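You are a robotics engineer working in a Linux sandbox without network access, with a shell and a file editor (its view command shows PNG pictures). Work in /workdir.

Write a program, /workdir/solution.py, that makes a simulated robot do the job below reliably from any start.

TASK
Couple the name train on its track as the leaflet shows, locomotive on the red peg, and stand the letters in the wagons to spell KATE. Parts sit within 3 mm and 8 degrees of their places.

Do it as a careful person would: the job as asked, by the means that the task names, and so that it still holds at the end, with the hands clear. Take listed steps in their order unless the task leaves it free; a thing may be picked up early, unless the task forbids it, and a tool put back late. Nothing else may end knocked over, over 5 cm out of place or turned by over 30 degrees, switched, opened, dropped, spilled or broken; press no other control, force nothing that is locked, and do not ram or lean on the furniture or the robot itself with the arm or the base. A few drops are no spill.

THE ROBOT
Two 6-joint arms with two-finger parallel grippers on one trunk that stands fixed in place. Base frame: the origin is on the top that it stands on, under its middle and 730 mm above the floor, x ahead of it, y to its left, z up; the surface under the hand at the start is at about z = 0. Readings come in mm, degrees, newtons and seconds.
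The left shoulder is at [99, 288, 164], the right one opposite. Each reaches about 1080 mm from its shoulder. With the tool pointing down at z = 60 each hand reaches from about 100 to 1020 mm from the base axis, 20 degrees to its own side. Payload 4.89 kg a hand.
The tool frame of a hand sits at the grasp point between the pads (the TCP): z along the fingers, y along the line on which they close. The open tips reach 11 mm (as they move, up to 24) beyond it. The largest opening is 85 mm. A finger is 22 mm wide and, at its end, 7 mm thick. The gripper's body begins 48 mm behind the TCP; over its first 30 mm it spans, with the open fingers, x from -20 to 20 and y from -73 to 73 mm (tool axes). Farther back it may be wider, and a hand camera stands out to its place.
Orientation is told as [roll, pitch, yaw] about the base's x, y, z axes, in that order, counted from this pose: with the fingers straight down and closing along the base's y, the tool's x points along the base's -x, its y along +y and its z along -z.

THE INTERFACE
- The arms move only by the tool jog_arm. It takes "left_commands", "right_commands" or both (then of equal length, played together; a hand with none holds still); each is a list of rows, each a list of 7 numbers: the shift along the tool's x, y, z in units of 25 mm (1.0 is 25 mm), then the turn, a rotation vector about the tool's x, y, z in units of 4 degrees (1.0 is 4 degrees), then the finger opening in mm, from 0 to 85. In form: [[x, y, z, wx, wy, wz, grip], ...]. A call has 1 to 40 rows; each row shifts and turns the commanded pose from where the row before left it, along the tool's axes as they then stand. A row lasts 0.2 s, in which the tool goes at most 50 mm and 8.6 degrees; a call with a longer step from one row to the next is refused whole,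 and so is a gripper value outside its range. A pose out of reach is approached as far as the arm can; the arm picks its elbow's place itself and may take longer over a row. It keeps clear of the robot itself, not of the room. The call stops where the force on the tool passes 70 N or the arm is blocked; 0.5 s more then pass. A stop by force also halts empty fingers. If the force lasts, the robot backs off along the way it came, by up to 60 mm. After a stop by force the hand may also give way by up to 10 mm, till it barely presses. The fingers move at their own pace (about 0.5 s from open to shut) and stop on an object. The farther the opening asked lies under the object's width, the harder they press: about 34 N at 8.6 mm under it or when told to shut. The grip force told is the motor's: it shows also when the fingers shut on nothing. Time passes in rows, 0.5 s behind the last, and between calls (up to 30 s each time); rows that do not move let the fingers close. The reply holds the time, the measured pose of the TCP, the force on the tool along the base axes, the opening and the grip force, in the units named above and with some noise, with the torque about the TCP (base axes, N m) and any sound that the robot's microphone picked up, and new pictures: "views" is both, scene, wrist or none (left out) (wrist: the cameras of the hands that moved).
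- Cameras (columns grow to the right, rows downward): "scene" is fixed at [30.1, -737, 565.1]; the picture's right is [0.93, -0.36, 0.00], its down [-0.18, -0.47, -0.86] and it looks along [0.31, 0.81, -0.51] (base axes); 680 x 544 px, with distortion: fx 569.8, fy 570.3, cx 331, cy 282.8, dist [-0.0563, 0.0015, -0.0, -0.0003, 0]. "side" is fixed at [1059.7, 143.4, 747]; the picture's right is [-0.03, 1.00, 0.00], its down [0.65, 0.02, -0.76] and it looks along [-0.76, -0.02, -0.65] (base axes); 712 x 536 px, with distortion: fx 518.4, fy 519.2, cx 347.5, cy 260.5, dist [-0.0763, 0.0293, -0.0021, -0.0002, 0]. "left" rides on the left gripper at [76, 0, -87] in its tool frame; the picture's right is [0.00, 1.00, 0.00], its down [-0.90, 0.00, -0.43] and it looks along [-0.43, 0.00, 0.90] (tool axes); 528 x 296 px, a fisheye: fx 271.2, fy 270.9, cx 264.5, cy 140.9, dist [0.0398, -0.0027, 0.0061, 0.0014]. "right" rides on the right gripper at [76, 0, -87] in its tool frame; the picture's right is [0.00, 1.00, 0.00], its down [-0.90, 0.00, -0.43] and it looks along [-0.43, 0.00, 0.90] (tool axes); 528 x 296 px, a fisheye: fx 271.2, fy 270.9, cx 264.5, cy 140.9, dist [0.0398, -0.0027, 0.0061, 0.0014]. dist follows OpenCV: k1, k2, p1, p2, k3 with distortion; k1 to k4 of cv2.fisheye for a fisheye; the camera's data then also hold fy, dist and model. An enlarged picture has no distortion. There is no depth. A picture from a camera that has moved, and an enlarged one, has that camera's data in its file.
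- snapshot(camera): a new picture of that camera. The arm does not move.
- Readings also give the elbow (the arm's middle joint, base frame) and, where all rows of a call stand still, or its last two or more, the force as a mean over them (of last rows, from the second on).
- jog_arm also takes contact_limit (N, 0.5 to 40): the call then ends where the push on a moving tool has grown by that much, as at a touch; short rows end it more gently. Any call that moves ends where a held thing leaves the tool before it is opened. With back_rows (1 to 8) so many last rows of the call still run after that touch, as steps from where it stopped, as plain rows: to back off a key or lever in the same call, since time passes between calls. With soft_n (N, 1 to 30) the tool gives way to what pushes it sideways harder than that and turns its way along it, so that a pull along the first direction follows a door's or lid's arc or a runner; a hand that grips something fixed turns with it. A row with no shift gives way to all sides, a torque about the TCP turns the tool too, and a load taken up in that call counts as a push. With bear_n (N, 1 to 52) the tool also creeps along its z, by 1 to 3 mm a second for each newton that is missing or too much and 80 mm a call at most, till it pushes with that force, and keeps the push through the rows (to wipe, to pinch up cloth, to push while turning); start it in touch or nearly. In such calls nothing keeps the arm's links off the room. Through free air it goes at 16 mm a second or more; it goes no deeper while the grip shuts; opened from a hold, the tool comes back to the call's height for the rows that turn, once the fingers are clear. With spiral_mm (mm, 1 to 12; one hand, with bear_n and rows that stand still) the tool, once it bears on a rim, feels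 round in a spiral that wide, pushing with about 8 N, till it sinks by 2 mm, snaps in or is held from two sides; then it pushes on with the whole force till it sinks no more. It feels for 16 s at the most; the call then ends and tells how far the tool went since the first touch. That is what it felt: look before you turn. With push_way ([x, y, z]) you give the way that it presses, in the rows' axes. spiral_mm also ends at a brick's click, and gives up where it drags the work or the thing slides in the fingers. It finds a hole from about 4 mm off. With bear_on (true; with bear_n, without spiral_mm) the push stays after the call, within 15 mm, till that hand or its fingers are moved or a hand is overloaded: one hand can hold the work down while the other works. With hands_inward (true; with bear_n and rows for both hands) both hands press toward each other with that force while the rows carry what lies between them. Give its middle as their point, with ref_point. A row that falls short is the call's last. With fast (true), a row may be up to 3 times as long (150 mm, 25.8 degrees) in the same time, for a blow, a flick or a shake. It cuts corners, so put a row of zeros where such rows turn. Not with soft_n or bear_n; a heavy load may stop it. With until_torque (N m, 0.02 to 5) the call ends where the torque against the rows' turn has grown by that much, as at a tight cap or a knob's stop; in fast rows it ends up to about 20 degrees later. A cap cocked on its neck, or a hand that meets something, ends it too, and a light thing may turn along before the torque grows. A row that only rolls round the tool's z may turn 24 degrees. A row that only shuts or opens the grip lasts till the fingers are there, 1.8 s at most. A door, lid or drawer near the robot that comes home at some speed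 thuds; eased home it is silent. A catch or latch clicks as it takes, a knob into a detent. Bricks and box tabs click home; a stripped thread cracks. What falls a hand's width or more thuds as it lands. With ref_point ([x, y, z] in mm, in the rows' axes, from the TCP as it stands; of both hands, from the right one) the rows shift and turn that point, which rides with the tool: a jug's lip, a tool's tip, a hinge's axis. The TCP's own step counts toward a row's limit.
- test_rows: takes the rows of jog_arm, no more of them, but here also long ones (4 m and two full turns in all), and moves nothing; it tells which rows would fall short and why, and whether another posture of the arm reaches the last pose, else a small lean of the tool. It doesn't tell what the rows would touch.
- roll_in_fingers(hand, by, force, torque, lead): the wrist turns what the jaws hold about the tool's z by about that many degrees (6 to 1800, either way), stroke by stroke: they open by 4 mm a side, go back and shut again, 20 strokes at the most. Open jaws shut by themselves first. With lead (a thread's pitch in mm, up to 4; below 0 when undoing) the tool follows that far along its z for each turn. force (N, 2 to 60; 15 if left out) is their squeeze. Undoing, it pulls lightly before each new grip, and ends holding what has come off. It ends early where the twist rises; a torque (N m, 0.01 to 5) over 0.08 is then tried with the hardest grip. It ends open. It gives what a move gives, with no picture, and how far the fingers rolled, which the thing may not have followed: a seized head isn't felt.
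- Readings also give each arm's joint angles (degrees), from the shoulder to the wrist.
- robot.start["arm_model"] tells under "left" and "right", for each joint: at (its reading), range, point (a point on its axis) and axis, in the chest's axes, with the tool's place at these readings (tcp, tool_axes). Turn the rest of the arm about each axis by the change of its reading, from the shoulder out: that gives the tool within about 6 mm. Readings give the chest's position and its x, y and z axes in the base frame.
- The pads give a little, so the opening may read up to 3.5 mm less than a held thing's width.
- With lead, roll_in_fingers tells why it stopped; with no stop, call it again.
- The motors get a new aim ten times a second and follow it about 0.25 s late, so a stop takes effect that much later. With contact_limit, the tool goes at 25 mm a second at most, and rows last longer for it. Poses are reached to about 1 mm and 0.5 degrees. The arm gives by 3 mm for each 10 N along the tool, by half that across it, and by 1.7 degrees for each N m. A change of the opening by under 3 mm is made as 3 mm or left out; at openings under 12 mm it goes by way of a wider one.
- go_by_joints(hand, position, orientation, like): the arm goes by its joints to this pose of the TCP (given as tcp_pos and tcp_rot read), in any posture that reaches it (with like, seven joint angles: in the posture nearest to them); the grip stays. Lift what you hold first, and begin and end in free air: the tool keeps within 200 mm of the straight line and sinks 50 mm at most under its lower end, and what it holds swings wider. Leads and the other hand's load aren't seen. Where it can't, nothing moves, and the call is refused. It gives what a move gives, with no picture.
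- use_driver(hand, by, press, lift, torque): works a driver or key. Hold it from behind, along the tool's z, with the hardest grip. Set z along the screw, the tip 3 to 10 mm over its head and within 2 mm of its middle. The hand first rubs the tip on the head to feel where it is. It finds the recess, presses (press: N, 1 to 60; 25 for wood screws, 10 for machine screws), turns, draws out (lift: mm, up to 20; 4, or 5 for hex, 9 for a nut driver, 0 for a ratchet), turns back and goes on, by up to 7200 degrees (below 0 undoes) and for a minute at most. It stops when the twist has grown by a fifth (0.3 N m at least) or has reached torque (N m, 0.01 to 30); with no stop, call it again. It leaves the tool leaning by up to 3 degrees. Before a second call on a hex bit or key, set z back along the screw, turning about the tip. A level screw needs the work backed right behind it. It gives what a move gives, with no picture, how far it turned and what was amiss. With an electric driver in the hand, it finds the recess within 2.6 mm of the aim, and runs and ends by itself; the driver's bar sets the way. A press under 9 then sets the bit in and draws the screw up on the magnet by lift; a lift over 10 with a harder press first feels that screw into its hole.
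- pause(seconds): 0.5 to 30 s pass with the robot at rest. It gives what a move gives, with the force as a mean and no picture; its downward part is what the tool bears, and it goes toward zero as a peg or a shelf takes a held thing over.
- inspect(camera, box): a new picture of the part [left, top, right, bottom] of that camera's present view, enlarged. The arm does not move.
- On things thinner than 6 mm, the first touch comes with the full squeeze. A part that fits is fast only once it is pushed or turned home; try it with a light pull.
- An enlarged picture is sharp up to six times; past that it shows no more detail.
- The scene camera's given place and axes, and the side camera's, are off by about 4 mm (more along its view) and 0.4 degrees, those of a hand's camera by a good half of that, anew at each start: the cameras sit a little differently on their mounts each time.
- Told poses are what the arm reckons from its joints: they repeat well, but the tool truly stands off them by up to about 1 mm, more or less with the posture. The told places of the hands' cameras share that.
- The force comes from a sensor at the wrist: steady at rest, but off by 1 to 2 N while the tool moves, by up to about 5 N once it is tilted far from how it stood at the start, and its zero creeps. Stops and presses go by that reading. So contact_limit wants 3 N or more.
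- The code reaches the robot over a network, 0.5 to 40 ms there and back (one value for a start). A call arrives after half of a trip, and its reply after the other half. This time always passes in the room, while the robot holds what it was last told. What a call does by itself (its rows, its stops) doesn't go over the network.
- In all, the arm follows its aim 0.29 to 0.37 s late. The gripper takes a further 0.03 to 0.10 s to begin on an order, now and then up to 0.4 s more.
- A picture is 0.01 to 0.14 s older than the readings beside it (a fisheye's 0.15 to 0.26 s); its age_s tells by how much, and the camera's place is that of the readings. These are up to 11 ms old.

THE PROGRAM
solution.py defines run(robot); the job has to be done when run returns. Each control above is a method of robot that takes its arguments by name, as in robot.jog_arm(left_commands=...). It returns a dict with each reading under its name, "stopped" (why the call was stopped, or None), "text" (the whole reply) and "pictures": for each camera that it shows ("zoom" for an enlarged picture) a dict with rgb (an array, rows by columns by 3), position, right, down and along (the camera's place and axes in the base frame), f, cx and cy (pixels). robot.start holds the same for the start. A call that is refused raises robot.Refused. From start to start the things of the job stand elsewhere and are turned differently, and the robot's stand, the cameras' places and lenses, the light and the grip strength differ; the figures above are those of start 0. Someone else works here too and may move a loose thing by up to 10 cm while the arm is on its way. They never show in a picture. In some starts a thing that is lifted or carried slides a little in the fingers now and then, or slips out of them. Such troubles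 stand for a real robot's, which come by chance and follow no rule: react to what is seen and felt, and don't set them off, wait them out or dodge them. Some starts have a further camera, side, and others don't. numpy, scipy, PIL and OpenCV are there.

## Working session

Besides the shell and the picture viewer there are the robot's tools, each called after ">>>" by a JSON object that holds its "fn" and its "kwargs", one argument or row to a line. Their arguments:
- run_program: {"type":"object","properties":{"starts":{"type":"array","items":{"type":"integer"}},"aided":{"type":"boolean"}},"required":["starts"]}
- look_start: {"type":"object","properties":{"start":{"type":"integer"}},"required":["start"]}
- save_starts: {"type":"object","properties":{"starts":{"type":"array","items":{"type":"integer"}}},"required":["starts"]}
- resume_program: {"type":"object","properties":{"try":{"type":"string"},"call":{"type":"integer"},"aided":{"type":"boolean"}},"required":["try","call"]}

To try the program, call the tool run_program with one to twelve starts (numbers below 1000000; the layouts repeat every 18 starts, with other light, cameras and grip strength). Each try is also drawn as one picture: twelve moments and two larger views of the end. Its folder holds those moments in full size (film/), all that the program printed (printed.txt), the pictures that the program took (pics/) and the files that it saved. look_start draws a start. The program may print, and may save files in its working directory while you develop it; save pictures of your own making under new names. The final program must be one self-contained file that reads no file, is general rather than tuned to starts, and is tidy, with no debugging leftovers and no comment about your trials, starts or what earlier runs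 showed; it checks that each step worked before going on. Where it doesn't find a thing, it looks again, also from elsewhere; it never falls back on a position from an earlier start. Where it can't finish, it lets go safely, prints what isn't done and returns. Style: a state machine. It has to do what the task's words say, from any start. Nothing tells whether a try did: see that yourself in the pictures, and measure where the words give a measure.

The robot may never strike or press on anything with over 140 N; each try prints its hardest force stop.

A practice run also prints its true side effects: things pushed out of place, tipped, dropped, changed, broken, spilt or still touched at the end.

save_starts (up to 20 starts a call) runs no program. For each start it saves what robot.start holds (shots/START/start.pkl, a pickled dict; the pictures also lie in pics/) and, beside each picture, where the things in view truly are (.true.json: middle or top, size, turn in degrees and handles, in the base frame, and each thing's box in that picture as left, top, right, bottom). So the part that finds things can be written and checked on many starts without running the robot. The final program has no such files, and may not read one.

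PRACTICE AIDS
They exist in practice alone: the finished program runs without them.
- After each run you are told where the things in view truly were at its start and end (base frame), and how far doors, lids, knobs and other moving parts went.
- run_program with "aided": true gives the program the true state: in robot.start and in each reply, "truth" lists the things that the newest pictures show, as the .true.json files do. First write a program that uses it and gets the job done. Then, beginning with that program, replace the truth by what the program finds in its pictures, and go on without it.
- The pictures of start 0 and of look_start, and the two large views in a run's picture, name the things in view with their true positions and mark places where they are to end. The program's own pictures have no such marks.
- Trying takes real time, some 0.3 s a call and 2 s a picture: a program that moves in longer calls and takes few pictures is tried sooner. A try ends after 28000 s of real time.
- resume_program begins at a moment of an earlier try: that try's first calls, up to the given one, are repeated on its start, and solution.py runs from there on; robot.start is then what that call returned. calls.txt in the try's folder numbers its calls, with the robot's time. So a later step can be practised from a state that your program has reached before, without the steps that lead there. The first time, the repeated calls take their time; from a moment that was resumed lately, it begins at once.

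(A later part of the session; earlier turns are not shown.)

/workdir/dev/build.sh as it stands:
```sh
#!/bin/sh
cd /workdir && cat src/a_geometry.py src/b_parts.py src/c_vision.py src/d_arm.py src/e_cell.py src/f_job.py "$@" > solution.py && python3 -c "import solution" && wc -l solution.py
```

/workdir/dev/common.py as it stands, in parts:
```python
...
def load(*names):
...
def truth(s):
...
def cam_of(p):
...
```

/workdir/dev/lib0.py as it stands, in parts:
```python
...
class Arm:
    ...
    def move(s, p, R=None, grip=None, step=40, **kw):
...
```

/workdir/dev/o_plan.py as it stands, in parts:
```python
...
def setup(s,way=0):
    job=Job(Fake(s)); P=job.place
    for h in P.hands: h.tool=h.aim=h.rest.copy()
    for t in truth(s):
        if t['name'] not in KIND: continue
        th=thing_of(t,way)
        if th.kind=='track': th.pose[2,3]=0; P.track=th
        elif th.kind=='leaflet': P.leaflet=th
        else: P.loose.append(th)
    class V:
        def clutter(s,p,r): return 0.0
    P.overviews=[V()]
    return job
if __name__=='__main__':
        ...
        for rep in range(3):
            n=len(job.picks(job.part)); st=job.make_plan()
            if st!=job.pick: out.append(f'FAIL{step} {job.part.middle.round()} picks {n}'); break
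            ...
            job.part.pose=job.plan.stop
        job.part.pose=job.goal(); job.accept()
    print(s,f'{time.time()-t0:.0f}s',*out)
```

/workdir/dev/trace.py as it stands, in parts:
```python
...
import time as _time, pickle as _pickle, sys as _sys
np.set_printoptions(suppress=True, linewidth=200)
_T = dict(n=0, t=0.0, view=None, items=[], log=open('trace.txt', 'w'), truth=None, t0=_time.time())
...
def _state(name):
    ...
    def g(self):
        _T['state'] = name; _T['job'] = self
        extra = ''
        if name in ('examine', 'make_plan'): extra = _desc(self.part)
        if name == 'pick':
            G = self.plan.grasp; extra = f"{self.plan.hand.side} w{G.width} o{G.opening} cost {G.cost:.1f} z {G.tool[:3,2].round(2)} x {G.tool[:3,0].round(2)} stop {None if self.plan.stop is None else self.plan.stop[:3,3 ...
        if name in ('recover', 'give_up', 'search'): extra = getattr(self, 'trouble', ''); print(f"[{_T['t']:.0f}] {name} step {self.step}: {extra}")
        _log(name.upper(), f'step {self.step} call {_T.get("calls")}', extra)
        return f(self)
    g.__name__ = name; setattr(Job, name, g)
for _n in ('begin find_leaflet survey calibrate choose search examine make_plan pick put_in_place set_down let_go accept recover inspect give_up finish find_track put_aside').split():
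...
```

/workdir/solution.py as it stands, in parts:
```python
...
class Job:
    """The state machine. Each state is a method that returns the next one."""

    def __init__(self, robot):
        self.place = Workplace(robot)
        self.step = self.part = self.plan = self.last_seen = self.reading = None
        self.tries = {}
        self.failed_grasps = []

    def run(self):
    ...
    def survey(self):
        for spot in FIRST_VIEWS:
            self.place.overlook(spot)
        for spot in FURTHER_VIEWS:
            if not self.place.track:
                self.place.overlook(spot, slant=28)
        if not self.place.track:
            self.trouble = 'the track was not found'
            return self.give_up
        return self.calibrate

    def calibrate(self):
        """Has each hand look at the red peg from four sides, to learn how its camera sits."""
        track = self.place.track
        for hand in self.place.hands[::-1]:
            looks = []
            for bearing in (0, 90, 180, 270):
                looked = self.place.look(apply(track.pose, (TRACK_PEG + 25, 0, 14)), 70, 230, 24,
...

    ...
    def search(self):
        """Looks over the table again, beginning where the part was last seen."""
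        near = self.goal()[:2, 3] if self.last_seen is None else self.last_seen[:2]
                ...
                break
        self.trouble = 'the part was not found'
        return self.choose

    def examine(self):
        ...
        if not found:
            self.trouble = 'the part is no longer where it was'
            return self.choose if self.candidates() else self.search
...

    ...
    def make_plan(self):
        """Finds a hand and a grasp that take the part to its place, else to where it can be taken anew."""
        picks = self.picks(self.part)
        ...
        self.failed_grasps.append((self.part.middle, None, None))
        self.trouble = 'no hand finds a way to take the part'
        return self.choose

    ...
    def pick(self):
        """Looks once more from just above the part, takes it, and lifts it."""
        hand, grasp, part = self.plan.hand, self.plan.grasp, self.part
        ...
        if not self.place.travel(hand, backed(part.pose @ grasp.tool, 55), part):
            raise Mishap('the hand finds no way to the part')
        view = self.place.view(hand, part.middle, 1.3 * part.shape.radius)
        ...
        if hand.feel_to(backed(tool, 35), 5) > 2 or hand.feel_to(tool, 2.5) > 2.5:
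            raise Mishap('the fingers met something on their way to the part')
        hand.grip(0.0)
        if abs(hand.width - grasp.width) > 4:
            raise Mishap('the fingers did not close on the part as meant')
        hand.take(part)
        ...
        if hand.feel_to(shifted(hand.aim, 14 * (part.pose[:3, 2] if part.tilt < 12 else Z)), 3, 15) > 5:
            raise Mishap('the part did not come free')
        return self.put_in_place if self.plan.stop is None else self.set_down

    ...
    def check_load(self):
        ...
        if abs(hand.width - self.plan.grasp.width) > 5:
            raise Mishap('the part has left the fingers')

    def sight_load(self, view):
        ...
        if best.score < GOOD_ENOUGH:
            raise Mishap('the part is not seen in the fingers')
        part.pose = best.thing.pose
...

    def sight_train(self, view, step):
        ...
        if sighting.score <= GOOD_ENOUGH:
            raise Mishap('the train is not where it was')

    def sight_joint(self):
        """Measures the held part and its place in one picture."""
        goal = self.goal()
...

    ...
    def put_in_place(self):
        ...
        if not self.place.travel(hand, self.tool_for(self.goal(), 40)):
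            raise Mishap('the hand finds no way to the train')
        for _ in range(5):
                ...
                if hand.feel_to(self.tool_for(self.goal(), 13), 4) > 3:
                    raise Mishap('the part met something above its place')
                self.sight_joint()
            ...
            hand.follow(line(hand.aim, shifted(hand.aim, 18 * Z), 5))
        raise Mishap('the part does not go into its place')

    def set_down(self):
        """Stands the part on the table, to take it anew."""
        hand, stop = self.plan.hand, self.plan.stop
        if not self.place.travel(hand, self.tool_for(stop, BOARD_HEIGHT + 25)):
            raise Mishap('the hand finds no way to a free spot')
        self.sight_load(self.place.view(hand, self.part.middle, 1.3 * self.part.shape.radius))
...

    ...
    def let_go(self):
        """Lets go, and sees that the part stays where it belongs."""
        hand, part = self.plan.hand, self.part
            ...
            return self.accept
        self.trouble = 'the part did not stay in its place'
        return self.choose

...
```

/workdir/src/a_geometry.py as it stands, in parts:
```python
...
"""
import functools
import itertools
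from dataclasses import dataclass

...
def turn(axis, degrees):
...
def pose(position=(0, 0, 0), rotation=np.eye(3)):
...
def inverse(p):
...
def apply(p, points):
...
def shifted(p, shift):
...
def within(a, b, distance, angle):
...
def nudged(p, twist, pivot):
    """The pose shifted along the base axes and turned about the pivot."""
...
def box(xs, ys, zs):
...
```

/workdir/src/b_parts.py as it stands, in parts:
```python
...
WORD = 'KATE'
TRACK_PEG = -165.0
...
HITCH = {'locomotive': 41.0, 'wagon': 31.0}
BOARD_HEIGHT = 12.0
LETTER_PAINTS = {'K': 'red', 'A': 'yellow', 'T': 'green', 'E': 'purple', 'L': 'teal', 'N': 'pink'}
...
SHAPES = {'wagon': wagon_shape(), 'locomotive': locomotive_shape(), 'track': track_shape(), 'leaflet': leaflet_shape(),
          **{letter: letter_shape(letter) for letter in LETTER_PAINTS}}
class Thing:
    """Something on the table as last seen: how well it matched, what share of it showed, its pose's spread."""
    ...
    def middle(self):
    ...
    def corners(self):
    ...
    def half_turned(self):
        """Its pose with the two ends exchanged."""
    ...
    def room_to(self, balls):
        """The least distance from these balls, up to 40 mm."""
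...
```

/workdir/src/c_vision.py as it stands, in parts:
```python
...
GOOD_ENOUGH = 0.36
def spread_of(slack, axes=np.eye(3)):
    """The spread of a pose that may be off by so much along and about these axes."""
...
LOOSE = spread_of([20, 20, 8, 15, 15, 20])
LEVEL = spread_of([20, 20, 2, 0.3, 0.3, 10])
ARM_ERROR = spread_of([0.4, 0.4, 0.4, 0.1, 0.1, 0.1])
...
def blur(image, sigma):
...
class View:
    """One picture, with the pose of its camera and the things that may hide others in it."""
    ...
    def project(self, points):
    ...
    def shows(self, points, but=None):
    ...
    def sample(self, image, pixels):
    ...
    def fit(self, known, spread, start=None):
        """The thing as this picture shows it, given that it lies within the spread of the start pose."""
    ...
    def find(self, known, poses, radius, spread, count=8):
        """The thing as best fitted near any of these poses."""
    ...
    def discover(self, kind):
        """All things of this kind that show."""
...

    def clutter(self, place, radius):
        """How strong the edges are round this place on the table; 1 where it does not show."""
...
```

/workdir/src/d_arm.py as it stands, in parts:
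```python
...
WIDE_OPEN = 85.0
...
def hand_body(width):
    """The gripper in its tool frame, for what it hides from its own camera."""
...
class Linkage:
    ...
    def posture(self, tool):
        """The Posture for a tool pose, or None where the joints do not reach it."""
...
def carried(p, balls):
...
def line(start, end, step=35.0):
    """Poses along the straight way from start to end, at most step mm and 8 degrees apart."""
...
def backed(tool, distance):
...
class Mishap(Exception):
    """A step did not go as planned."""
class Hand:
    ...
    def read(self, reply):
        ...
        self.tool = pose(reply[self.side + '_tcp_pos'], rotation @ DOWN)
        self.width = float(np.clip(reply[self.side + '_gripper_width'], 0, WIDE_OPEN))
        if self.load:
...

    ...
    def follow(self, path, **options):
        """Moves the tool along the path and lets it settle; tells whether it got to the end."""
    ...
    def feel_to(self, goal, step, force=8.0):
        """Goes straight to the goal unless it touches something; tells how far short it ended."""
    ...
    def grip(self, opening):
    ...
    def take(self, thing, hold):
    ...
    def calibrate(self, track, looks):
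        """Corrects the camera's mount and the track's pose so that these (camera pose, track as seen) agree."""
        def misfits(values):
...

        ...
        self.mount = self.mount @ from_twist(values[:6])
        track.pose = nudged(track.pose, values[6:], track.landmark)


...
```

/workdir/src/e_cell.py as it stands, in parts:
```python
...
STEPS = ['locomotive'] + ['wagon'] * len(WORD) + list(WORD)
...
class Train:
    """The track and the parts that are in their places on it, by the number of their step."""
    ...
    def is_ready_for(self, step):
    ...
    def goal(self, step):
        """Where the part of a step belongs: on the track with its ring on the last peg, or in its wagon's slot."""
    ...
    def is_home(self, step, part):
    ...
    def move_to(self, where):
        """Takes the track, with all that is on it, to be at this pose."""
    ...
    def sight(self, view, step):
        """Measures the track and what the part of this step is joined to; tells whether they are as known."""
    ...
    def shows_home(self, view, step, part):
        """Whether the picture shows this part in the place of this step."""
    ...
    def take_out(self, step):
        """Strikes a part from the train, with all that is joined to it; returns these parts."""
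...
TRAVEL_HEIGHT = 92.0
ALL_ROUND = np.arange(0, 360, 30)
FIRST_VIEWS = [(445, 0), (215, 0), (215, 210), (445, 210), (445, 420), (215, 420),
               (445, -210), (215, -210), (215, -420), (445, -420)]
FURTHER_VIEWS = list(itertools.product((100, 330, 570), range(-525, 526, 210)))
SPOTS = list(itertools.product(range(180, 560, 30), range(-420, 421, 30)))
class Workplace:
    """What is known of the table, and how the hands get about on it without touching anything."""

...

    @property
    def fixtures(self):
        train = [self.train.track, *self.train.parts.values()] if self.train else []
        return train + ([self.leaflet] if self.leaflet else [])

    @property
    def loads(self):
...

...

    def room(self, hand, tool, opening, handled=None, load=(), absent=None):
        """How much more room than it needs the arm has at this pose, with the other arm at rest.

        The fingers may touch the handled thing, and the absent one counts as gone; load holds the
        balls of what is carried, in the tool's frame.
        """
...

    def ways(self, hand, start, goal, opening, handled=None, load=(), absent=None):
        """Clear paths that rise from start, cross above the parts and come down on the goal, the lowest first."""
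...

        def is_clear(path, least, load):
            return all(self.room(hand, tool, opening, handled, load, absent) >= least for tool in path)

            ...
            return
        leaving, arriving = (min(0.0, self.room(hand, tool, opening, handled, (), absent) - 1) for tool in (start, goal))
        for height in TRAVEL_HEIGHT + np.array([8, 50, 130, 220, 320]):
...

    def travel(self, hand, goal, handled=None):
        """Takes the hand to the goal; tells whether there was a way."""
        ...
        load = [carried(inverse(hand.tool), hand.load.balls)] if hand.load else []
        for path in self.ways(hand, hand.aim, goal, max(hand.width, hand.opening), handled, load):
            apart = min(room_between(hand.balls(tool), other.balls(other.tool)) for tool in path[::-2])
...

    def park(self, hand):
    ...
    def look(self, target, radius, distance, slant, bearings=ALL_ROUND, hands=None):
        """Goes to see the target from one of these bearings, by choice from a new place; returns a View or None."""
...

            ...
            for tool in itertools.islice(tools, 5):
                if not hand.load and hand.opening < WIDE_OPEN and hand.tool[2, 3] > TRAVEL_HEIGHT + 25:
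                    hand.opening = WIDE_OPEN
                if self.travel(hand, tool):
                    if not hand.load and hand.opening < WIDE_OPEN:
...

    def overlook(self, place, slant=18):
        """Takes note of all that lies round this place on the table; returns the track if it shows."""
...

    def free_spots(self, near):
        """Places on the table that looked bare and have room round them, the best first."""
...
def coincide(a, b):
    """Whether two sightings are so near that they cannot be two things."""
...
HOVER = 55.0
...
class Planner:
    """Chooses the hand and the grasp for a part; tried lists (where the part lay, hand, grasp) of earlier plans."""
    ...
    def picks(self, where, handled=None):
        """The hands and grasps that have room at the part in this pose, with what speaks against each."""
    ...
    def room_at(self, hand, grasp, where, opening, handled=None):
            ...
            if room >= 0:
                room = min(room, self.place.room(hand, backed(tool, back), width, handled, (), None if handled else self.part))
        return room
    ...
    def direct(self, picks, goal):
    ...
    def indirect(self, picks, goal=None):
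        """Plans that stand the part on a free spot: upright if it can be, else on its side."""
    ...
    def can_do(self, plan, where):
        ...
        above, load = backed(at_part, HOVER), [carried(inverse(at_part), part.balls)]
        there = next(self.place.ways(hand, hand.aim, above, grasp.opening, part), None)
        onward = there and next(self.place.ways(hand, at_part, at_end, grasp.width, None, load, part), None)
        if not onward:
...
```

```bash
cd /workdir && python - <<'EOF'
def sub(p, *pairs):
    s=open(p).read()
    for a,b in pairs:
        assert s.count(a)==1, (p, s.count(a), a[:70])
        s=s.replace(a,b)
    open(p,'w').write(s)
def between(p,a,b):
    s=open(p).read(); i=s.index(a); return s[i:s.index(b,i)] if b else s[i:]
sub('src/a_geometry.py', ('import functools\nimport itertools\n','import contextlib\nimport functools\nimport itertools\nfrom collections import Counter\n'))
sub('src/c_vision.py', (between('src/c_vision.py','    def clutter(',None), '''    def clutter(self, spots, radius):
        """For each of these spots on the table that shows, how strong the edges are round it."""
        steps = np.arange(-radius, radius + 1, 1.5)
        square = box(steps, steps, (BOARD_HEIGHT / 2,)).reshape(len(steps), -1, 3)
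        grey, strengths = np.log(self.image.mean(2) + 10), {}
        for spot in spots:
            points = square + (*spot, 0)
            if self.shows(points[::12, ::12].reshape(-1, 3)).all():
                patch = blur(self.sample(grey, self.project(points)), 1.0)
                strengths[spot] = np.percentile(np.hypot(*np.gradient(patch)), 99)
        return strengths
'''))
sub('src/d_arm.py', ("        self.width = float(np.clip(","        self.time = reply['time_s']\n        self.width = float(np.clip("))
p='src/e_cell.py'
sub(p,
 ("def ways(self, hand, start, goal, opening, handled=None, load=(), absent=None):","def ways(self, hand, start, goal, opening, load=(), absent=None):"),
 ("self.room(hand, tool, opening, handled, load, absent) >= least","self.room(hand, tool, opening, load, absent) >= least"),
 ("self.room(hand, tool, opening, handled, (), absent) - 1)","self.room(hand, tool, opening, (), absent) - 1)"),
 ("def room(self, hand, tool, opening, handled=None, load=(), absent=None):","def room(self, hand, tool, opening, load=(), absent=None, handled=None):"),
 ("""        The fingers may touch the handled thing, and the absent one counts as gone; load holds the
        balls of what is carried, in the tool's frame.""","""        load holds the balls of what is carried, in the tool's frame. The absent thing counts as gone,
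        and the fingers may touch the handled one."""),
 ("def travel(self, hand, goal, handled=None):","def travel(self, hand, goal):"),
 ("max(hand.width, hand.opening), handled, load):","max(hand.width, hand.opening), load):"),
 ("""                if not hand.load and hand.opening < WIDE_OPEN and hand.tool[2, 3] > TRAVEL_HEIGHT + 25:
                    hand.opening = WIDE_OPEN
""",""),
 (between(p,'    def overlook(','    def free_spots('), '''    def overlook(self, place, slant):
        """Takes note of all that lies round this place on the table; returns the View or None."""
        view = self.look(np.r_[place, 20.0], 175, 450, slant)
        if view:
            self.take_note(view)
            self.clutter.update(view.clutter(SPOTS, 54))
        return view

    def take_note(self, view, sought=None):
        """Brings the list of loose things up to date with a picture, in which the sought one ought to show."""
        shown = [thing for thing in self.loose if thing is sought or view.shows(thing.corners).mean() > 0.9]
        self.loose = [thing for thing in self.loose if thing not in shown]
        again = [view.find(thing, [thing.pose], 8, LOOSE / 4, 1) for thing in shown]
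        found = [thing for kind in (*HITCH, *LETTER_PAINTS) for thing in view.discover(kind)]
        for thing in sorted(found + again, key=lambda thing: -thing.merit):
            rivals = [old for old in self.loose if coincide(old, thing) or old.kind == thing.kind != 'wagon']
            if thing.merit > 0.7 * GOOD_ENOUGH and self.is_loose(thing) and all(old.merit < thing.merit for old in rivals):
                self.loose = [old for old in self.loose if old not in rivals] + [thing]

    def is_loose(self, thing):
        parts = self.train.parts.values() if self.train else []
        return not any(coincide(thing, part) for part in (*parts, *self.loads))

'''),
 ("    @property\n    def loads(self):","    @property\n    def time(self):\n        return max(hand.time for hand in self.hands)\n\n    @property\n    def loads(self):"),
 ("self.place.room(hand, backed(tool, back), width, handled, (), None if handled else self.part))","self.place.room(hand, backed(tool, back), width, (), None if handled else self.part, handled))"),
 ("above, grasp.opening, part), None)","above, grasp.opening), None)"),
 ("grasp.width, None, load, part), None)","grasp.width, load, part), None)"),
)
EOF
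cat > src/f_job.py <<'EOF'


# --------------------------------------------------------------------------------------- job

MOST_STATES = 500
MOST_SECONDS = 2400
TRIES_PER_STEP = 12
SEARCHES_PER_STEP = 3
SIDES = np.array([50, 70, 110, 130, 230, 250, 290, 310])
GRIPPED = [0.8, 0.3, 0.6, 0.6, 0.8, 0.5]
SLIPPED = [6, 0.5, 6, 3, 12, 1.5]
NUDGES = [(0, 0), (0, 0), (1, 0), (-1, 0), (0, 0.9), (0, -0.9)]


class Job:
    """The state machine. Each state is a method that returns the next one."""

    def __init__(self, robot):
        self.robot, self.place = robot, Workplace(robot)
        self.step = self.part = self.plan = None
        self.hold = self.origin = self.last_seen = self.reading = None
        self.tries, self.searches = Counter(), Counter()
        self.tried, self.troubles = [], {}
        self.setbacks, self.inspected = 0, False

    @property
    def train(self):
        return self.place.train

    def run(self):
        state = self.begin
        for _ in range(MOST_STATES):
            try:
                state = state()
            except (Mishap, self.robot.Refused) as mishap:
                self.troubles[self.step] = str(mishap)
                state = self.begin if self.step is None else self.recover
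            if not state:
                return
        self.finish()

    def start_over(self, trouble):
        """Notes why this try at the part came to nothing."""
        self.troubles[self.step] = trouble
        self.tried.append((self.part.middle, None, None))
        return self.choose

    # Getting to know the table

    def begin(self):
        """Lifts the hands above all that stands on the table."""
        self.tries[None] += 1
        if self.tries[None] > SEARCHES_PER_STEP:
            return self.finish
        for hand in self.place.hands:
            hand.follow(line(hand.aim, shifted(hand.aim, max(0.0, 400 - hand.aim[2, 3]) * Z)))
        return self.survey if self.place.leaflet else self.find_leaflet

    def find_leaflet(self):
        """Finds the leaflet's stand, which the arms have to keep clear of."""
        best = Thing('leaflet', None)
        for y, slant in ((0, 40), (-120, 32), (120, 32), (-300, 36), (300, 36)):
            view = self.place.look(np.array([590.0, y, 110]), 330, 600, slant, (180, 165, 195))
            if view:
                poses = [pose((x, y + aside, 0), turn(Z, yaw))
                         for x in range(400, 651, 30) for aside in range(-200, 201, 50) for yaw in range(-120, -55, 5)]
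                best = best_of([best, view.find(Thing('leaflet', None), poses, 30, LEVEL)])
            if best.merit > 0.6:
                break
        self.place.leaflet = best if best.merit > 0.3 else None
        return self.survey

    def survey(self):
        """Looks over the table for the parts and the track."""
        views = (self.place.overlook(spot, 18) for spot in FIRST_VIEWS)
        track = best_of(track for view in views if view for track in view.discover('track'))
        if not track:
            return self.find_track
        self.place.train = Train(track)
        return self.calibrate

    def find_track(self):
        """Looks for the track all over the table; what is on it is taken to have moved with it."""
        for spot in views_round(self.train.track.landmark if self.train else np.array(FIRST_VIEWS[0])):
            view = self.place.overlook(spot, 28)
            track = view and best_of(view.discover('track'))
            if track:
                self.place.train = self.train or Train(track)
                self.train.move_to(track.pose)
                self.place.loose = list(filter(self.place.is_loose, self.place.loose))
                return self.calibrate
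        raise Mishap('the track was not found')

    def calibrate(self):
        """Has each hand look at the red peg from four sides, to learn how its camera sits."""
        track, found = self.train.track, False
        for hand in self.place.hands[::-1]:
            looks = []
            for bearing in (0, 90, 180, 270):
                view = self.look_at_peg(bearing + np.array([-20, 0, 20]), [hand])
                seen = view and view.find(track, [track.pose], 12, spread_of([20, 20, 6, 1, 1, 3]), 1)
                if seen and seen.merit > 0.45:
                    looks.append((view.camera, seen))
            if looks:
                self.train.move_to(hand.calibrate(track, looks))
                self.train.anchor, found = track.pose, True
        if not found:
            raise Mishap('the track is not where it was')
        return self.inspect if self.train.parts else self.choose

    def look_at_peg(self, bearings=ALL_ROUND, hands=None):
        return self.place.look(apply(self.train.track.pose, (TRACK_PEG + 25, 0, 14)), 70, 230, 24, bearings, hands)

    # Fetching a part

    def choose(self):
        """Takes up the first step that is not done, with the likeliest part for it or with one that is in its way."""
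        if self.place.loads:
            return self.resume
        steps = [step for step in range(len(STEPS)) if self.train.is_ready_for(step)
                 and self.tries[step] < TRIES_PER_STEP and self.searches[step] < SEARCHES_PER_STEP]
        if not steps or self.place.time > MOST_SECONDS:
            return self.finish if self.inspected else self.inspect
        self.step = steps[0]
        self.tries[self.step] += 1
        self.part = min(self.candidates(), key=self.awkwardness, default=None)
        if not self.part:
            return self.search
        if not self.train.is_home(self.step, self.part):
            place = Thing(self.part.kind, self.train.goal(self.step)).balls
            in_the_way = [thing for thing in self.place.loose if thing.kind in STEPS and thing.room_to(place) < 1]
            self.part = max(in_the_way, key=lambda thing: thing.middle[2], default=self.part)
        return self.examine

    def candidates(self):
        return [thing for thing in self.place.loose if thing.kind == STEPS[self.step]]

    def awkwardness(self, part):
        failures = sum(np.linalg.norm(middle - part.middle) < 15 for middle, _, _ in self.tried)
        distance = np.linalg.norm(part.middle - self.train.goal(self.step)[:3, 3])
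        return distance + 200 * failures + 1500 * max(0, 0.55 - part.merit)

    def search(self):
        """Looks over the table again, beginning where the part was last seen."""
        for spot in views_round(self.train.track.middle if self.last_seen is None else self.last_seen):
            self.place.overlook(spot, 22 + 6 * self.searches[self.step])
            if any(thing.merit > GOOD_ENOUGH for thing in self.candidates()):
                return self.choose
        self.searches[self.step] += 1
        self.troubles[self.step] = 'the part was not found'
        return self.choose

    def examine(self):
        """Looks at the part and its neighbours from near by, if it can from before one of its sides."""
        old, self.last_seen = self.part, self.part.middle
        bearings = old.heading + SIDES if old.tilt < 45 else ALL_ROUND
        view = self.place.look(old.middle, 105, 280, 36, bearings) or self.place.look(old.middle, 105, 330, 20)
        if not view:
            return self.start_over('no hand finds a way to look at the part')
        self.place.take_note(view, old)
        part = best_of(thing for thing in self.place.loose if thing.kind == old.kind and coincide(thing, old))
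        if not part or part.merit < GOOD_ENOUGH:
            return self.start_over('the part is no longer where it was')
        self.part = part
        self.settle_reading()
        return self.accept if self.is_wanted() and self.train.is_home(self.step, part) else self.make_plan

    def settle_reading(self):
        """A and T look the same from both sides; they are taken to face the way that K did."""
        part = self.part
        if part.kind == 'K' and self.reading is None:
            self.reading = part.pose[:3, 0]
        elif part.kind in 'AT':
            in_train = self.train.track.room_to(part.balls) < 25
            if part.pose[:3, 0] @ (self.train.anchor[:3, 0] if in_train or self.reading is None else self.reading) < 0:
                part.pose = part.half_turned()

    def is_wanted(self):
        """Whether the part is one for this step, and not just in the way."""
        return self.part.kind == STEPS[self.step]

    def make_plan(self):
        """Finds a hand and a grasp that take the part to its place, else to where it can be taken anew."""
        self.plan = Planner(self.place, self.part, self.tried).plan(self.train.goal(self.step) if self.is_wanted() else None)
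        if not self.plan:
            return self.start_over('no hand finds a way to take the part')
        self.tried.append((self.part.middle, self.plan.hand, self.plan.grasp))
        return self.pick

    def pick(self):
        """Looks once more from just above the part, takes it, and lifts it."""
        hand, grasp, part = self.plan.hand, self.plan.grasp, self.part
        hand.opening = grasp.opening
        if not self.place.travel(hand, backed(part.pose @ grasp.tool, HOVER)):
            return self.start_over('the hand finds no way to the part')
        view = self.place.view(hand, part.middle, 1.3 * part.shape.radius)
        seen = view.find(part, [part.pose, part.half_turned()] if part.kind == 'wagon' else [part.pose], 10, LOOSE / 4, 2)
        if seen.merit < GOOD_ENOUGH or not within(seen.pose, part.pose, 7, 8):
            return self.start_over('the part is no longer where it was')
        joined = view.fit(part, part.spread + ARM_ERROR)
        part.pose = (joined if joined.merit > seen.merit - 0.06 else seen).pose
        self.origin, self.hold, self.setbacks, self.inspected = part.pose, inverse(grasp.tool), 0, False

        tool = part.pose @ grasp.tool
        if hand.feel_to(backed(tool, 35), 5) > 2 or hand.feel_to(tool, 2.5) > 2.5:
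            raise Mishap('the fingers met something on their way to the part')
        hand.grip(0.0)
        if abs(hand.width - grasp.width) > 4:
            raise Mishap('the fingers did not close on the part as meant')
        hand.take(part, self.hold)
        self.place.loose.remove(part)
        short = hand.feel_to(shifted(hand.aim, 14 * (part.pose[:3, 2] if part.tilt < 12 else Z)), 3, 15)
        self.check_load()
        if short > 5:
            self.release(hand)
            return self.start_over('the part did not come free')
        return self.put_in_place if self.plan.stop is None else self.set_down

    # Putting it down

    def has_load(self):
        return bool(self.place.loads) and abs(self.plan.hand.width - self.plan.grasp.width) < 5

    def check_load(self):
        if not self.has_load():
            raise Mishap('the part has left the fingers')

    def sight_load(self, view):
        """Measures how the part sits in the fingers: about as it was gripped, unless it has slid."""
        hand, part = self.plan.hand, self.part
        self.check_load()
        axes, gripped = hand.tool[:3, :3], hand.tool @ self.hold
        poses = [nudged(gripped, np.r_[depth * axes[:, 2], pitch * axes[:, 1]], part.landmark)
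                 for pitch in range(-30, 31, 6) for depth in (0, 6)]
        seen, slid = view.fit(part, spread_of(GRIPPED, axes), gripped), view.find(part, poses, 10, spread_of(SLIPPED, axes), 5)
        if slid.merit > max(seen.merit + 0.04, GOOD_ENOUGH):
            seen, self.hold = slid, inverse(hand.tool) @ slid.pose
        if seen.merit > GOOD_ENOUGH:
            hand.take(part, inverse(hand.tool) @ seen.pose)
        return seen.merit > GOOD_ENOUGH

    def sight_joint(self):
        """Measures the held part and its place in one picture."""
        joint = apply(self.train.goal(self.step), (-HITCH[self.part.kind] / 2, 0, 15) if self.part.kind in HITCH else (0, 0, 5))
        view = self.place.view(self.plan.hand, (joint + self.part.middle) / 2, 62)
        if not self.sight_load(view):
            raise Mishap('the part is not seen in the fingers')
        if not self.train.sight(view, self.step):
            raise Mishap('the train is not where it was')

    def tool_for(self, where, height):
        """The tool pose that holds the part so far above this pose."""
        return shifted(where @ inverse(self.plan.hand.hold), height * Z)

    def tool_over_goal(self, offset, height):
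        return self.tool_for(self.train.goal(self.step) @ pose((*offset, 0)), height)

    def put_in_place(self):
        """Lines the part up over its place and lowers it by feel, until it is seen to be home."""
        hand = self.plan.hand
        behind = (6, 0) if self.part.kind in HITCH else (0, 0)
        if not self.place.travel(hand, self.tool_over_goal(behind, 40)):
            raise Mishap('the hand finds no way to the train')
        self.sight_joint()
        self.line_up(behind, 1)
        for nudge in NUDGES:
            self.line_up(nudge, 3)
            hand.feel_to(shifted(hand.aim, (self.tool_over_goal(nudge, -0.8) - hand.tool)[2, 3] * Z), 1.2)
            self.sight_joint()
            if self.train.is_home(self.step, self.part):
                return self.let_go
            hand.follow(line(hand.aim, shifted(hand.aim, (self.tool_over_goal(nudge, 13) - hand.tool)[2, 3] * Z), 3))
            self.sight_joint()
        raise Mishap('the part does not go into its place')

    def line_up(self, offset, moves):
        """Brings the part to just above its place, looking anew after each move."""
        hand = self.plan.hand
        for _ in range(moves):
            above = self.tool_over_goal(offset, 13)
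            if np.linalg.norm((above - hand.tool)[:2, 3]) < 0.55 and within(above, hand.tool, 2, 0.8):
                return
            if hand.feel_to(above @ inverse(hand.tool) @ hand.aim, 4) > 3:
                raise Mishap('the part met something above its place')
            self.sight_joint()

    def let_go(self):
        """Lets go, and sees that the part stays where it belongs."""
        hand, part = self.plan.hand, self.part
        self.release(hand)
        view = self.place.view(hand, part.middle, 70)
        view.blockers.append(part)
        return self.accept if self.train.shows_home(view, self.step, part) else self.start_over('the part did not stay in its place')

    def accept(self):
        self.place.loose.remove(self.part)
        self.train.parts[self.step] = self.part
        self.tried, self.place.used_eyes, self.last_seen = [], [], None
        return self.choose

    def set_down(self):
        """Stands the part on the table, to take it anew."""
        hand, stop = self.plan.hand, self.plan.stop
        if not self.place.travel(hand, self.tool_for(stop, BOARD_HEIGHT + 25)):
            raise Mishap('the hand finds no way to a free spot')
        self.sight_load(self.place.view(hand, self.part.middle, 1.3 * self.part.shape.radius))
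        hand.feel_to(self.tool_for(stop, BOARD_HEIGHT + 5), 4)
        hand.feel_to(self.tool_for(stop, -3), 1.2, 4)
        self.check_load()
        self.release(hand)
        return self.choose

    def release(self, hand):
        """Opens the fingers a little and draws them back."""
        part, hand.load = hand.load, None
        if part:
            part.merit, self.last_seen = 1.0, part.middle
            self.place.loose.append(part)
        hand.grip(min(max(hand.width + 10, hand.opening), WIDE_OPEN))
        hand.feel_to(backed(hand.aim, 50), 5, 15)

    # Setting things right, and ending

    def recover(self):
        """Frees the hands after a mishap; the train is looked at if a hand was near it."""
        near_train = False
        for hand in self.place.hands:
            hand.follow([hand.aim])
            near_train |= hand.tool[2, 3] < 300 and self.train.track.room_to(np.array([[*hand.tool[:2, 3], 10, 30]])) < 0
            if hand.load and not self.has_load():
                hand.load, self.last_seen = None, hand.tool[:3, 3]
            if hand.tool[2, 3] < TRAVEL_HEIGHT + 20:
                if hand.load:
                    hand.feel_to(shifted(hand.aim, 30 * Z), 5, 15)
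                else:
                    self.release(hand)
        return self.inspect if near_train else self.choose

    def resume(self):
        """Goes on with a part that is still in hand: to its place once more, else to a free spot, else back."""
        self.setbacks += 1
        if self.setbacks == 1 and self.plan.stop is None and self.train.is_ready_for(self.step):
            return self.put_in_place
        if self.setbacks > 3:
            return self.finish
        plans = Planner(self.place, self.part, []).indirect([(0, self.plan.hand, self.plan.grasp)])
        plan = next(plans, None) if self.setbacks < 3 else None
        self.plan.stop = plan.stop if plan else self.origin
        return self.set_down

    def inspect(self):
        """Looks at the track and at each part of the train; what is not in its place counts as loose again."""
        views = (self.look_at_peg() for _ in range(3))
        if not any(self.train.sight(view, 0) for view in views if view):
            return self.find_track
        for step, part in sorted(self.train.parts.items()):
            views = (self.place.look(part.middle, 70, 260, 35, part.heading + SIDES) for _ in range(3))
            if step in self.train.parts and not any(self.train.shows_home(view, step, part) for view in views if view):
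                self.place.loose += self.train.take_out(step)
                self.troubles[step] = 'the part is not in its place'
        self.inspected = True
        return self.choose

    def finish(self):
        """Puts down what is still held, takes the hands away, and tells what is not done."""
        for hand in sorted(self.place.hands, key=lambda hand: hand.tool[2, 3]):
            with contextlib.suppress(Mishap, self.robot.Refused):
                if hand.load:
                    hand.feel_to(shifted(hand.aim, -hand.load.corners[:, 2].min() * Z), 2, 5)
                    self.release(hand)
                self.place.park(hand)
        for step, kind in enumerate(STEPS):
            if not self.train or step not in self.train.parts:
                name = f'wagon {step}' if kind == 'wagon' else f'letter {kind}' if kind in WORD else kind
                print(f'Not done: {name}:', self.troubles.get(step if self.train else None, 'an earlier step was not done'))


def best_of(things):
    return max(things, key=lambda thing: thing.merit, default=None)


def views_round(place):
    """This place, then all places from which the table is looked over, the nearest first."""
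    return [place[:2], *sorted(FIRST_VIEWS + FURTHER_VIEWS, key=lambda spot: np.linalg.norm(spot - place[:2]))]


def run(robot):
    Job(robot).run()
EOF
python - <<'EOF'
p='/workdir/src/d_arm.py'; s=open(p).read()
s=s.replace('''"""Corrects the camera's mount and the track's pose so that these (camera pose, track as seen) agree."""''','''"""Corrects the camera's mount so that these (camera pose, track as seen) agree; returns the track's pose."""''')
s=s.replace("        track.pose = nudged(track.pose, values[6:], track.landmark)\n","        return nudged(track.pose, values[6:], track.landmark)\n")
open(p,'w').write(s)
EOF
cat > dev/ed.py <<'EOF'
def sub(p, *pairs):
    s=open(p).read()
    for a,b in pairs:
        assert s.count(a)==1, (p, s.count(a), a[:70])
        s=s.replace(a,b)
    open(p,'w').write(s)
def between(p,a,b):
    s=open(p).read(); i=s.index(a); return s[i:s.index(b,i)] if b else s[i:]
EOF
python - <<'EOF'
import sys; sys.path.insert(0,'/workdir/dev')
from ed import *
p='/workdir/dev/o_plan.py'
sub(p,("th.pose[2,3]=0; P.track=th","th.pose[2,3]=0; P.train=Train(th)"),
(between(p,"    class V:","    return job"),"    P.clutter={s:0.0 for s in SPOTS}\n"),
("n=len(job.picks(job.part));","n=len(Planner(P,job.part,[]).picks(job.part.pose,job.part));"),
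("job.part.pose=job.goal();","job.part.pose=job.train.goal(step);"))
EOF
python dev/o_plan.py $(seq 0 17)
```

```text
0 22s l:l0.0(12) w:l0.0(64) FAIL2 [231. 320.  21.] picks 20 w:l0.0(36) w:l1.0(16) K:r0.0(52) A:r0.0(36) T:r0.0(40) E:r0.0(42)
1 9s l:l0.0(56) w:l0.0(50) w:l0.0(52) w:l0.0(42) w:l1.2(28) K:r0.0(40) A:r0.0(24) T:r0.0(36) E:r0.0(38)
2 9s l:l0.0(50) w:l0.0(56) w:l0.0(50) w:l0.0(52) w:l0.0(32) K:r0.0(40) A:r0.0(24) T:r0.0(36) E:r0.0(40)
3 10s l:l5.0(14) w:l0.0(51) w:l0.0(50) w:r2.3(14) w:l2.3(30) K:r0.0(42) A:l2.3(16) T:r0.0(40) E:r0.0(40)
4 8s l:l0.0(40) w:l0.0(52) w:l0.0(36) w:l0.0(42) w:r2.2(8) K:r0.0(40) A:r0.0(24) T:r0.0(36) E:r0.0(38)
5 10s l:l5.0(14) w:l0.0(56) w:l0.0(56) w:l0.0(46) w:r0.0(52) K:r0.0(40) A:r1.2(24) T:r0.0(36) E:r0.0(42)
6 11s l:l0.0(30) w:r0.0(42) w:l0.0(48) w:l0.0(28) w:l0.0(26) K:r0.0(56) A:r0.0(42) T:r0.0(44) E:r0.0(48)
7 11s l:l0.0(44) w:l0.0(54) w:l0.0(52) w:r1.2(18) w:l0.0(56) K:r0.0(40) A:r0.0(24) T:r0.0(36) E:r0.0(40)
8 10s l:l0.0(60) w:l0.0(44) w:l0.0(50) w:l1.0(34) w:l0.0(28) K:r0.0(52) A:r0.0(36) T:r0.0(40) E:r0.0(44)
9 19s l:r0.0(38) w:l0.0(46) w:l0.0(36) FAIL3 [206. 321.  27.] picks 32 w:l0.0(46) K:r0.0(36) A:r2.3(14) T:r0.0(36) E:r0.0(36)
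10 9s l:l0.0(36) w:l0.0(44) w:l0.0(58) w:l0.0(40) w:l5.0(12)>[180.  61.] w:r0.0(52) K:r0.0(34) A:r2.3(14) T:r0.0(36) E:r0.0(34)
11 10s l:l0.0(26) w:l0.0(36) w:l0.0(58) w:r1.0(28) w:l0.0(44) K:r0.0(44) A:r0.0(36) T:r0.0(38) E:r0.0(38)
12 10s l:l0.0(44) w:l0.0(52) w:l0.0(48) w:l0.0(44) w:l0.0(32) K:r0.0(44) A:l1.2(16) T:r0.0(38) E:r0.0(42)
13 10s l:l0.0(64) w:l0.0(60) w:l0.0(52) w:r0.0(34) w:l0.0(30) K:r0.0(44) A:r0.0(36) T:r0.0(38) E:r0.0(38)
14 8s l:l5.0(8) w:r0.0(34) w:l0.0(40) w:r0.0(12) w:l0.0(24) K:r0.0(50) A:r0.0(36) T:r0.0(40) E:r0.0(40)
15 11s l:l0.0(30) w:l0.0(54) w:l0.0(44) w:l0.0(40) w:l0.0(38) K:r0.0(56) A:l1.2(26) T:r0.0(36) E:r0.0(46)
16 9s l:l0.0(36) w:l0.0(64) w:l0.0(54) w:r1.2(24) w:l0.0(28) K:r0.0(52) A:r0.0(36) T:r0.0(40) E:r0.0(42)
17 9s l:l0.0(48) w:l0.0(44) w:l1.0(26) w:l0.0(32) w:l1.2(26) K:r0.0(52) A:r0.0(36) T:r0.0(40) E:r0.0(42)
```

```bash
cd /workdir && cat > /tmp/t1.py <<'EOF'
import sys; sys.path.insert(0,'dev'); sys.argv=['x']
from o_plan import *
for s,xy in ((0,(231,320)),(9,(206,321))):
    job=setup(s,s); P=job.place; job.step=0
    job.part=job.candidates()[0]; job.part.pose=job.train.goal(0); job.accept(); job.step=1
    part=min(job.candidates(),key=lambda t:np.linalg.norm(t.middle[:2]-xy))
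    pl=Planner(P,part,[]); goal=job.train.goal(1)
    picks=pl.picks(part.pose,part); D=pl.direct(picks,goal); print(s,part.middle,part.heading,part.tilt,len(picks),len(D))
    for plan in D[:8]:
        hand,grasp=plan.hand,plan.grasp
        at_part, at_end = part.pose @ grasp.tool, goal @ grasp.tool
        above, load = backed(at_part, HOVER), [carried(inverse(at_part), part.balls)]
        there = next(P.ways(hand, hand.aim, above, grasp.opening), None)
        onward = next(P.ways(hand, at_part, at_end, grasp.width, load, part), None)
        print(hand.side,grasp.cost,grasp.tool[:3,2].round(2),grasp.tool[:3,0].round(2),bool(there),bool(onward),[round(P.room(hand,shifted(at_part,h*Z),grasp.width,(),part)) if hand.linkage.posture(shifted(at_part,h*Z)) else None for h in (0,30,60,90,120,150,200,300,400)])
print(P.hands[0].linkage.foot)
EOF
python /tmp/t1.py
```

```text
0 [231.         320.          20.83890815] -168.0 23.99999999999999 20 4
right 0.0 [ 0.  0. -1.] [-1.  0.  0.] False True [26, 24, 26, 31, 31, 31, None, None, None]
left 2.3333333333333335 [ 0.47  0.   -0.88] [-0.88  0.   -0.47] True False [17, 16, 14, 5, -1, 1, 21, 31, 31]
right 1.0 [ 0.  0. -1.] [-1.  0.  0.] False True [26, 24, 26, 31, 31, 31, None, None, None]
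left 3.3333333333333335 [ 0.47  0.   -0.88] [-0.88  0.   -0.47] True False [17, 16, 14, 5, -1, 1, 21, 31, 31]
9 [206. 321.  27.] -148.0 0.0 32 12
right 0.0 [ 0.  0. -1.] [-1.  0.  0.] False True [27, 30, 27, 31, 31, 31, 31, -18, None]
right 1.25 [-0.26  0.   -0.97] [-0.97  0.    0.26] False True [17, 20, 16, 20, 30, 31, 31, 0, -71]
right 1.0 [ 0.  0. -1.] [-1.  0.  0.] False True [27, 30, 27, 31, 31, 31, 31, -18, None]
right 1.0 [ 0.  0. -1.] [ 1. -0.  0.] False True [27, 30, 27, 31, 31, 31, 31, -18, None]
right 1.25 [ 0.26  0.   -0.97] [-0.97  0.   -0.26] False True [31, 31, 31, 31, 31, 31, 31, None, None]
right 2.25 [-0.26  0.   -0.97] [-0.97  0.    0.26] False True [17, 20, 16, 20, 30, 31, 31, 0, -71]
right 2.25 [-0.26  0.   -0.97] [ 0.97 -0.   -0.26] False True [17, 20, 16, 20, 30, 31, 31, 0, -71]
right 2.0 [ 0.  0. -1.] [ 1. -0.  0.] False True [27, 30, 27, 31, 31, 31, 31, -18, None]
[ 60.1 420.  164. ]
```

```bash
cd /workdir && rm -f trace.txt && cat > /tmp/t2.py <<'EOF'
import sys; sys.path.insert(0,'dev')
from common import *
g=load('a_geometry.py','b_parts.py','c_vision.py','d_arm.py','e_cell.py'); globals().update(g)
for s in (0,3,4,5,7,9,12,13,14):
    d=pickle.load(open(f'runs/006_start{s}/out.pkl','rb')); T=truth(s)
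    t=[t for t in T if t['name']=='name train leaflet'][0]
    R=turn(Z,t['yaw']); lf=Thing('leaflet',pose(np.array(t['centre'])-R@SHAPES['leaflet'].middle,R))
    C={}; t0=time.time()
    for v in d['views'][1:]:
        view=View(v['pic'],cam_of(v['pic']),[lf,Thing('hand',v['tool'],hand_body(85))]); C.update(view.clutter(SPOTS,54))
    v=np.array(list(C.values())); print(s,len(C),f'{time.time()-t0:.1f}',np.percentile(v,[2,5,10,20,30,50]).round(3),(v<.03).sum())
    if s in (0,4):
        for x in range(180,560,30): print(' '.join(f'{min(99,C[x,y]*1000):2.0f}' if (x,y) in C else ' .' for y in range(-420,421,30)))
EOF
python /tmp/t2.py
```

```text
0 238 1.8 [0.007 0.01  0.017 0.07  0.102 0.155] 30
99 99 99  . 99 99 99 90 80 28  7  7 16 99 99 99 99 19  .  6  7  8 50 99 99 99 99 99 99
72 99 99  . 99 99 99 91 81 66  7  8 99 99 99 99 99 99  .  6  7 99 99 99 99 99  . 99 99
82 99  .  . 99 99 99 91 81 68  7  9 99 99 99 99 99 99 12 18 18 99 99 99 99 99  . 99 99
99 99  .  . 99 99 99 99 95 99 99 99 99 99 99 99 99 99  .  . 99 99 99 99 99  .  .  . 99
99  .  .  . 99 99 99 99 99 99 99 99 99 99 99 99 99 99  .  .  . 99 99 99  .  .  .  . 99
 .  .  .  .  .  .  . 99 99 99 99 99  .  .  .  .  .  .  .  .  .  .  . 99  .  .  .  .  .
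99 99 99  .  .  . 99 99  .  .  . 99 99 99 99 99 99  .  .  .  . 99 99  .  .  .  .  .  .
99 99 99  .  . 99 99 99 99 99 99 99 99 99 99 99 99 99 99 99 99 99 99 99  .  .  . 99 99
99 99 99  . 99 99 99 99 99 99 99 99 85 99 99 99 99 99 99 99 99 99 99 57 53  . 13 14 14
99 99 99  . 99 99 99 99 62 62 40 40 36 26 18 13 13 11 11 10 11 53 53 53 53  .  . 14 13
99 99 99 99 99 99  .  .  .  .  .  .  .  .  .  .  .  .  .  .  .  .  .  . 99 99  . 82 81
99 99 99  . 61 57  .  .  .  .  .  .  .  .  .  .  .  .  .  .  .  .  .  . 99  .  .  . 81
99 99 58 59  .  .  .  .  .  .  .  .  .  .  .  .  .  .  .  .  .  .  .  .  .  .  .  . 81
3 210 1.5 [0.008 0.008 0.019 0.051 0.084 0.123] 31
4 242 1.6 [0.007 0.007 0.009 0.05  0.09  0.154] 38
99 99 99  . 99 99 99 99 97 30 10  6  7  7  7  7  7 99  . 56 99 99 99 99 99 99 99 99 99
99 99 99  . 99 99 99 99 99 83 36  7  7  7  7  7  8 99  . 63 99 99 99 99 99 99  . 99 99
99 99  .  . 99 99 99 99 99 99 81 28 17  7  7  7  8 99 64 64 99 99 99 99 99 99  . 99 99
99 99  .  . 99 99 99 99 99 99 99 72 75  9  7  7  8 99  .  . 71 40 40 69 99  .  .  . 99
99  .  .  . 89 99 99 99 99 99 99 98 99 73  8  7  8 99  .  .  . 10  9 35  .  .  .  . 99
 .  .  .  .  .  .  .  . 99 99 99 99  .  .  .  .  .  .  .  .  .  .  . 35  .  .  .  .  .
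99 99 99  .  .  . 99 99  .  .  . 99 99 99 99 66  8  .  .  .  . 40 10  .  .  .  .  .  .
99 99 99  .  . 53 22 99 99 99 99 99 99 99 99 99 45 92 56 56 56 47 10 12  .  .  . 99 99
99 99 99  . 55 52 20 28 99 99 99 99 99 99 99 99 99 99 99 99 99 99 35 68 99  . 99 99 99
99 99 99  . 52 49 22 10 50 99 99 99 99 99 99 99 99 99 99 99 99 99 99 99 99  .  . 99 99
99 99 99  .  .  .  .  .  .  .  .  .  .  .  .  .  .  .  .  . 99 99 99 99 99 99  . 99 99
99 99 99  .  .  .  .  .  .  .  .  .  .  .  .  .  .  .  .  . 99 99 99 99 99  .  .  . 99
53 55 55  .  .  .  .  .  .  .  .  .  .  .  .  .  .  .  .  . 99 99 99 99  .  .  .  .  .
5 239 1.8 [0.007 0.008 0.009 0.053 0.079 0.141] 41
7 241 1.5 [0.006 0.007 0.015 0.055 0.075 0.132] 31
9 210 1.6 [0.007 0.008 0.009 0.054 0.07  0.141] 32
12 203 1.7 [0.007 0.014 0.047 0.068 0.109 0.15 ] 15
13 238 1.7 [0.009 0.009 0.045 0.069 0.102 0.145] 22
14 238 1.8 [0.024 0.027 0.032 0.057 0.087 0.127] 19
```

```bash
cd /workdir && sed -i 's/view.clutter(SPOTS, 54)/view.clutter(SPOTS, 48)/' src/e_cell.py && python - <<'EOF'
import sys; sys.path.insert(0,'/workdir/dev')
from ed import *
sub('dev/trace.py',("        return f(self)\n","        if name == 'choose' and (_T['t'] > DEV_SECONDS or sum(self.tries.values()) - 1 - len(self.train.parts) > DEV_EXTRA): print('dev abort'); return None\n        return f(self)\n"),
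("np.set_printoptions","DEV_SECONDS, DEV_EXTRA = 900, 3\nnp.set_printoptions"))
EOF
dev/build.sh dev/trace.py; rm -f trace.txt
```

```text
1735 solution.py
```

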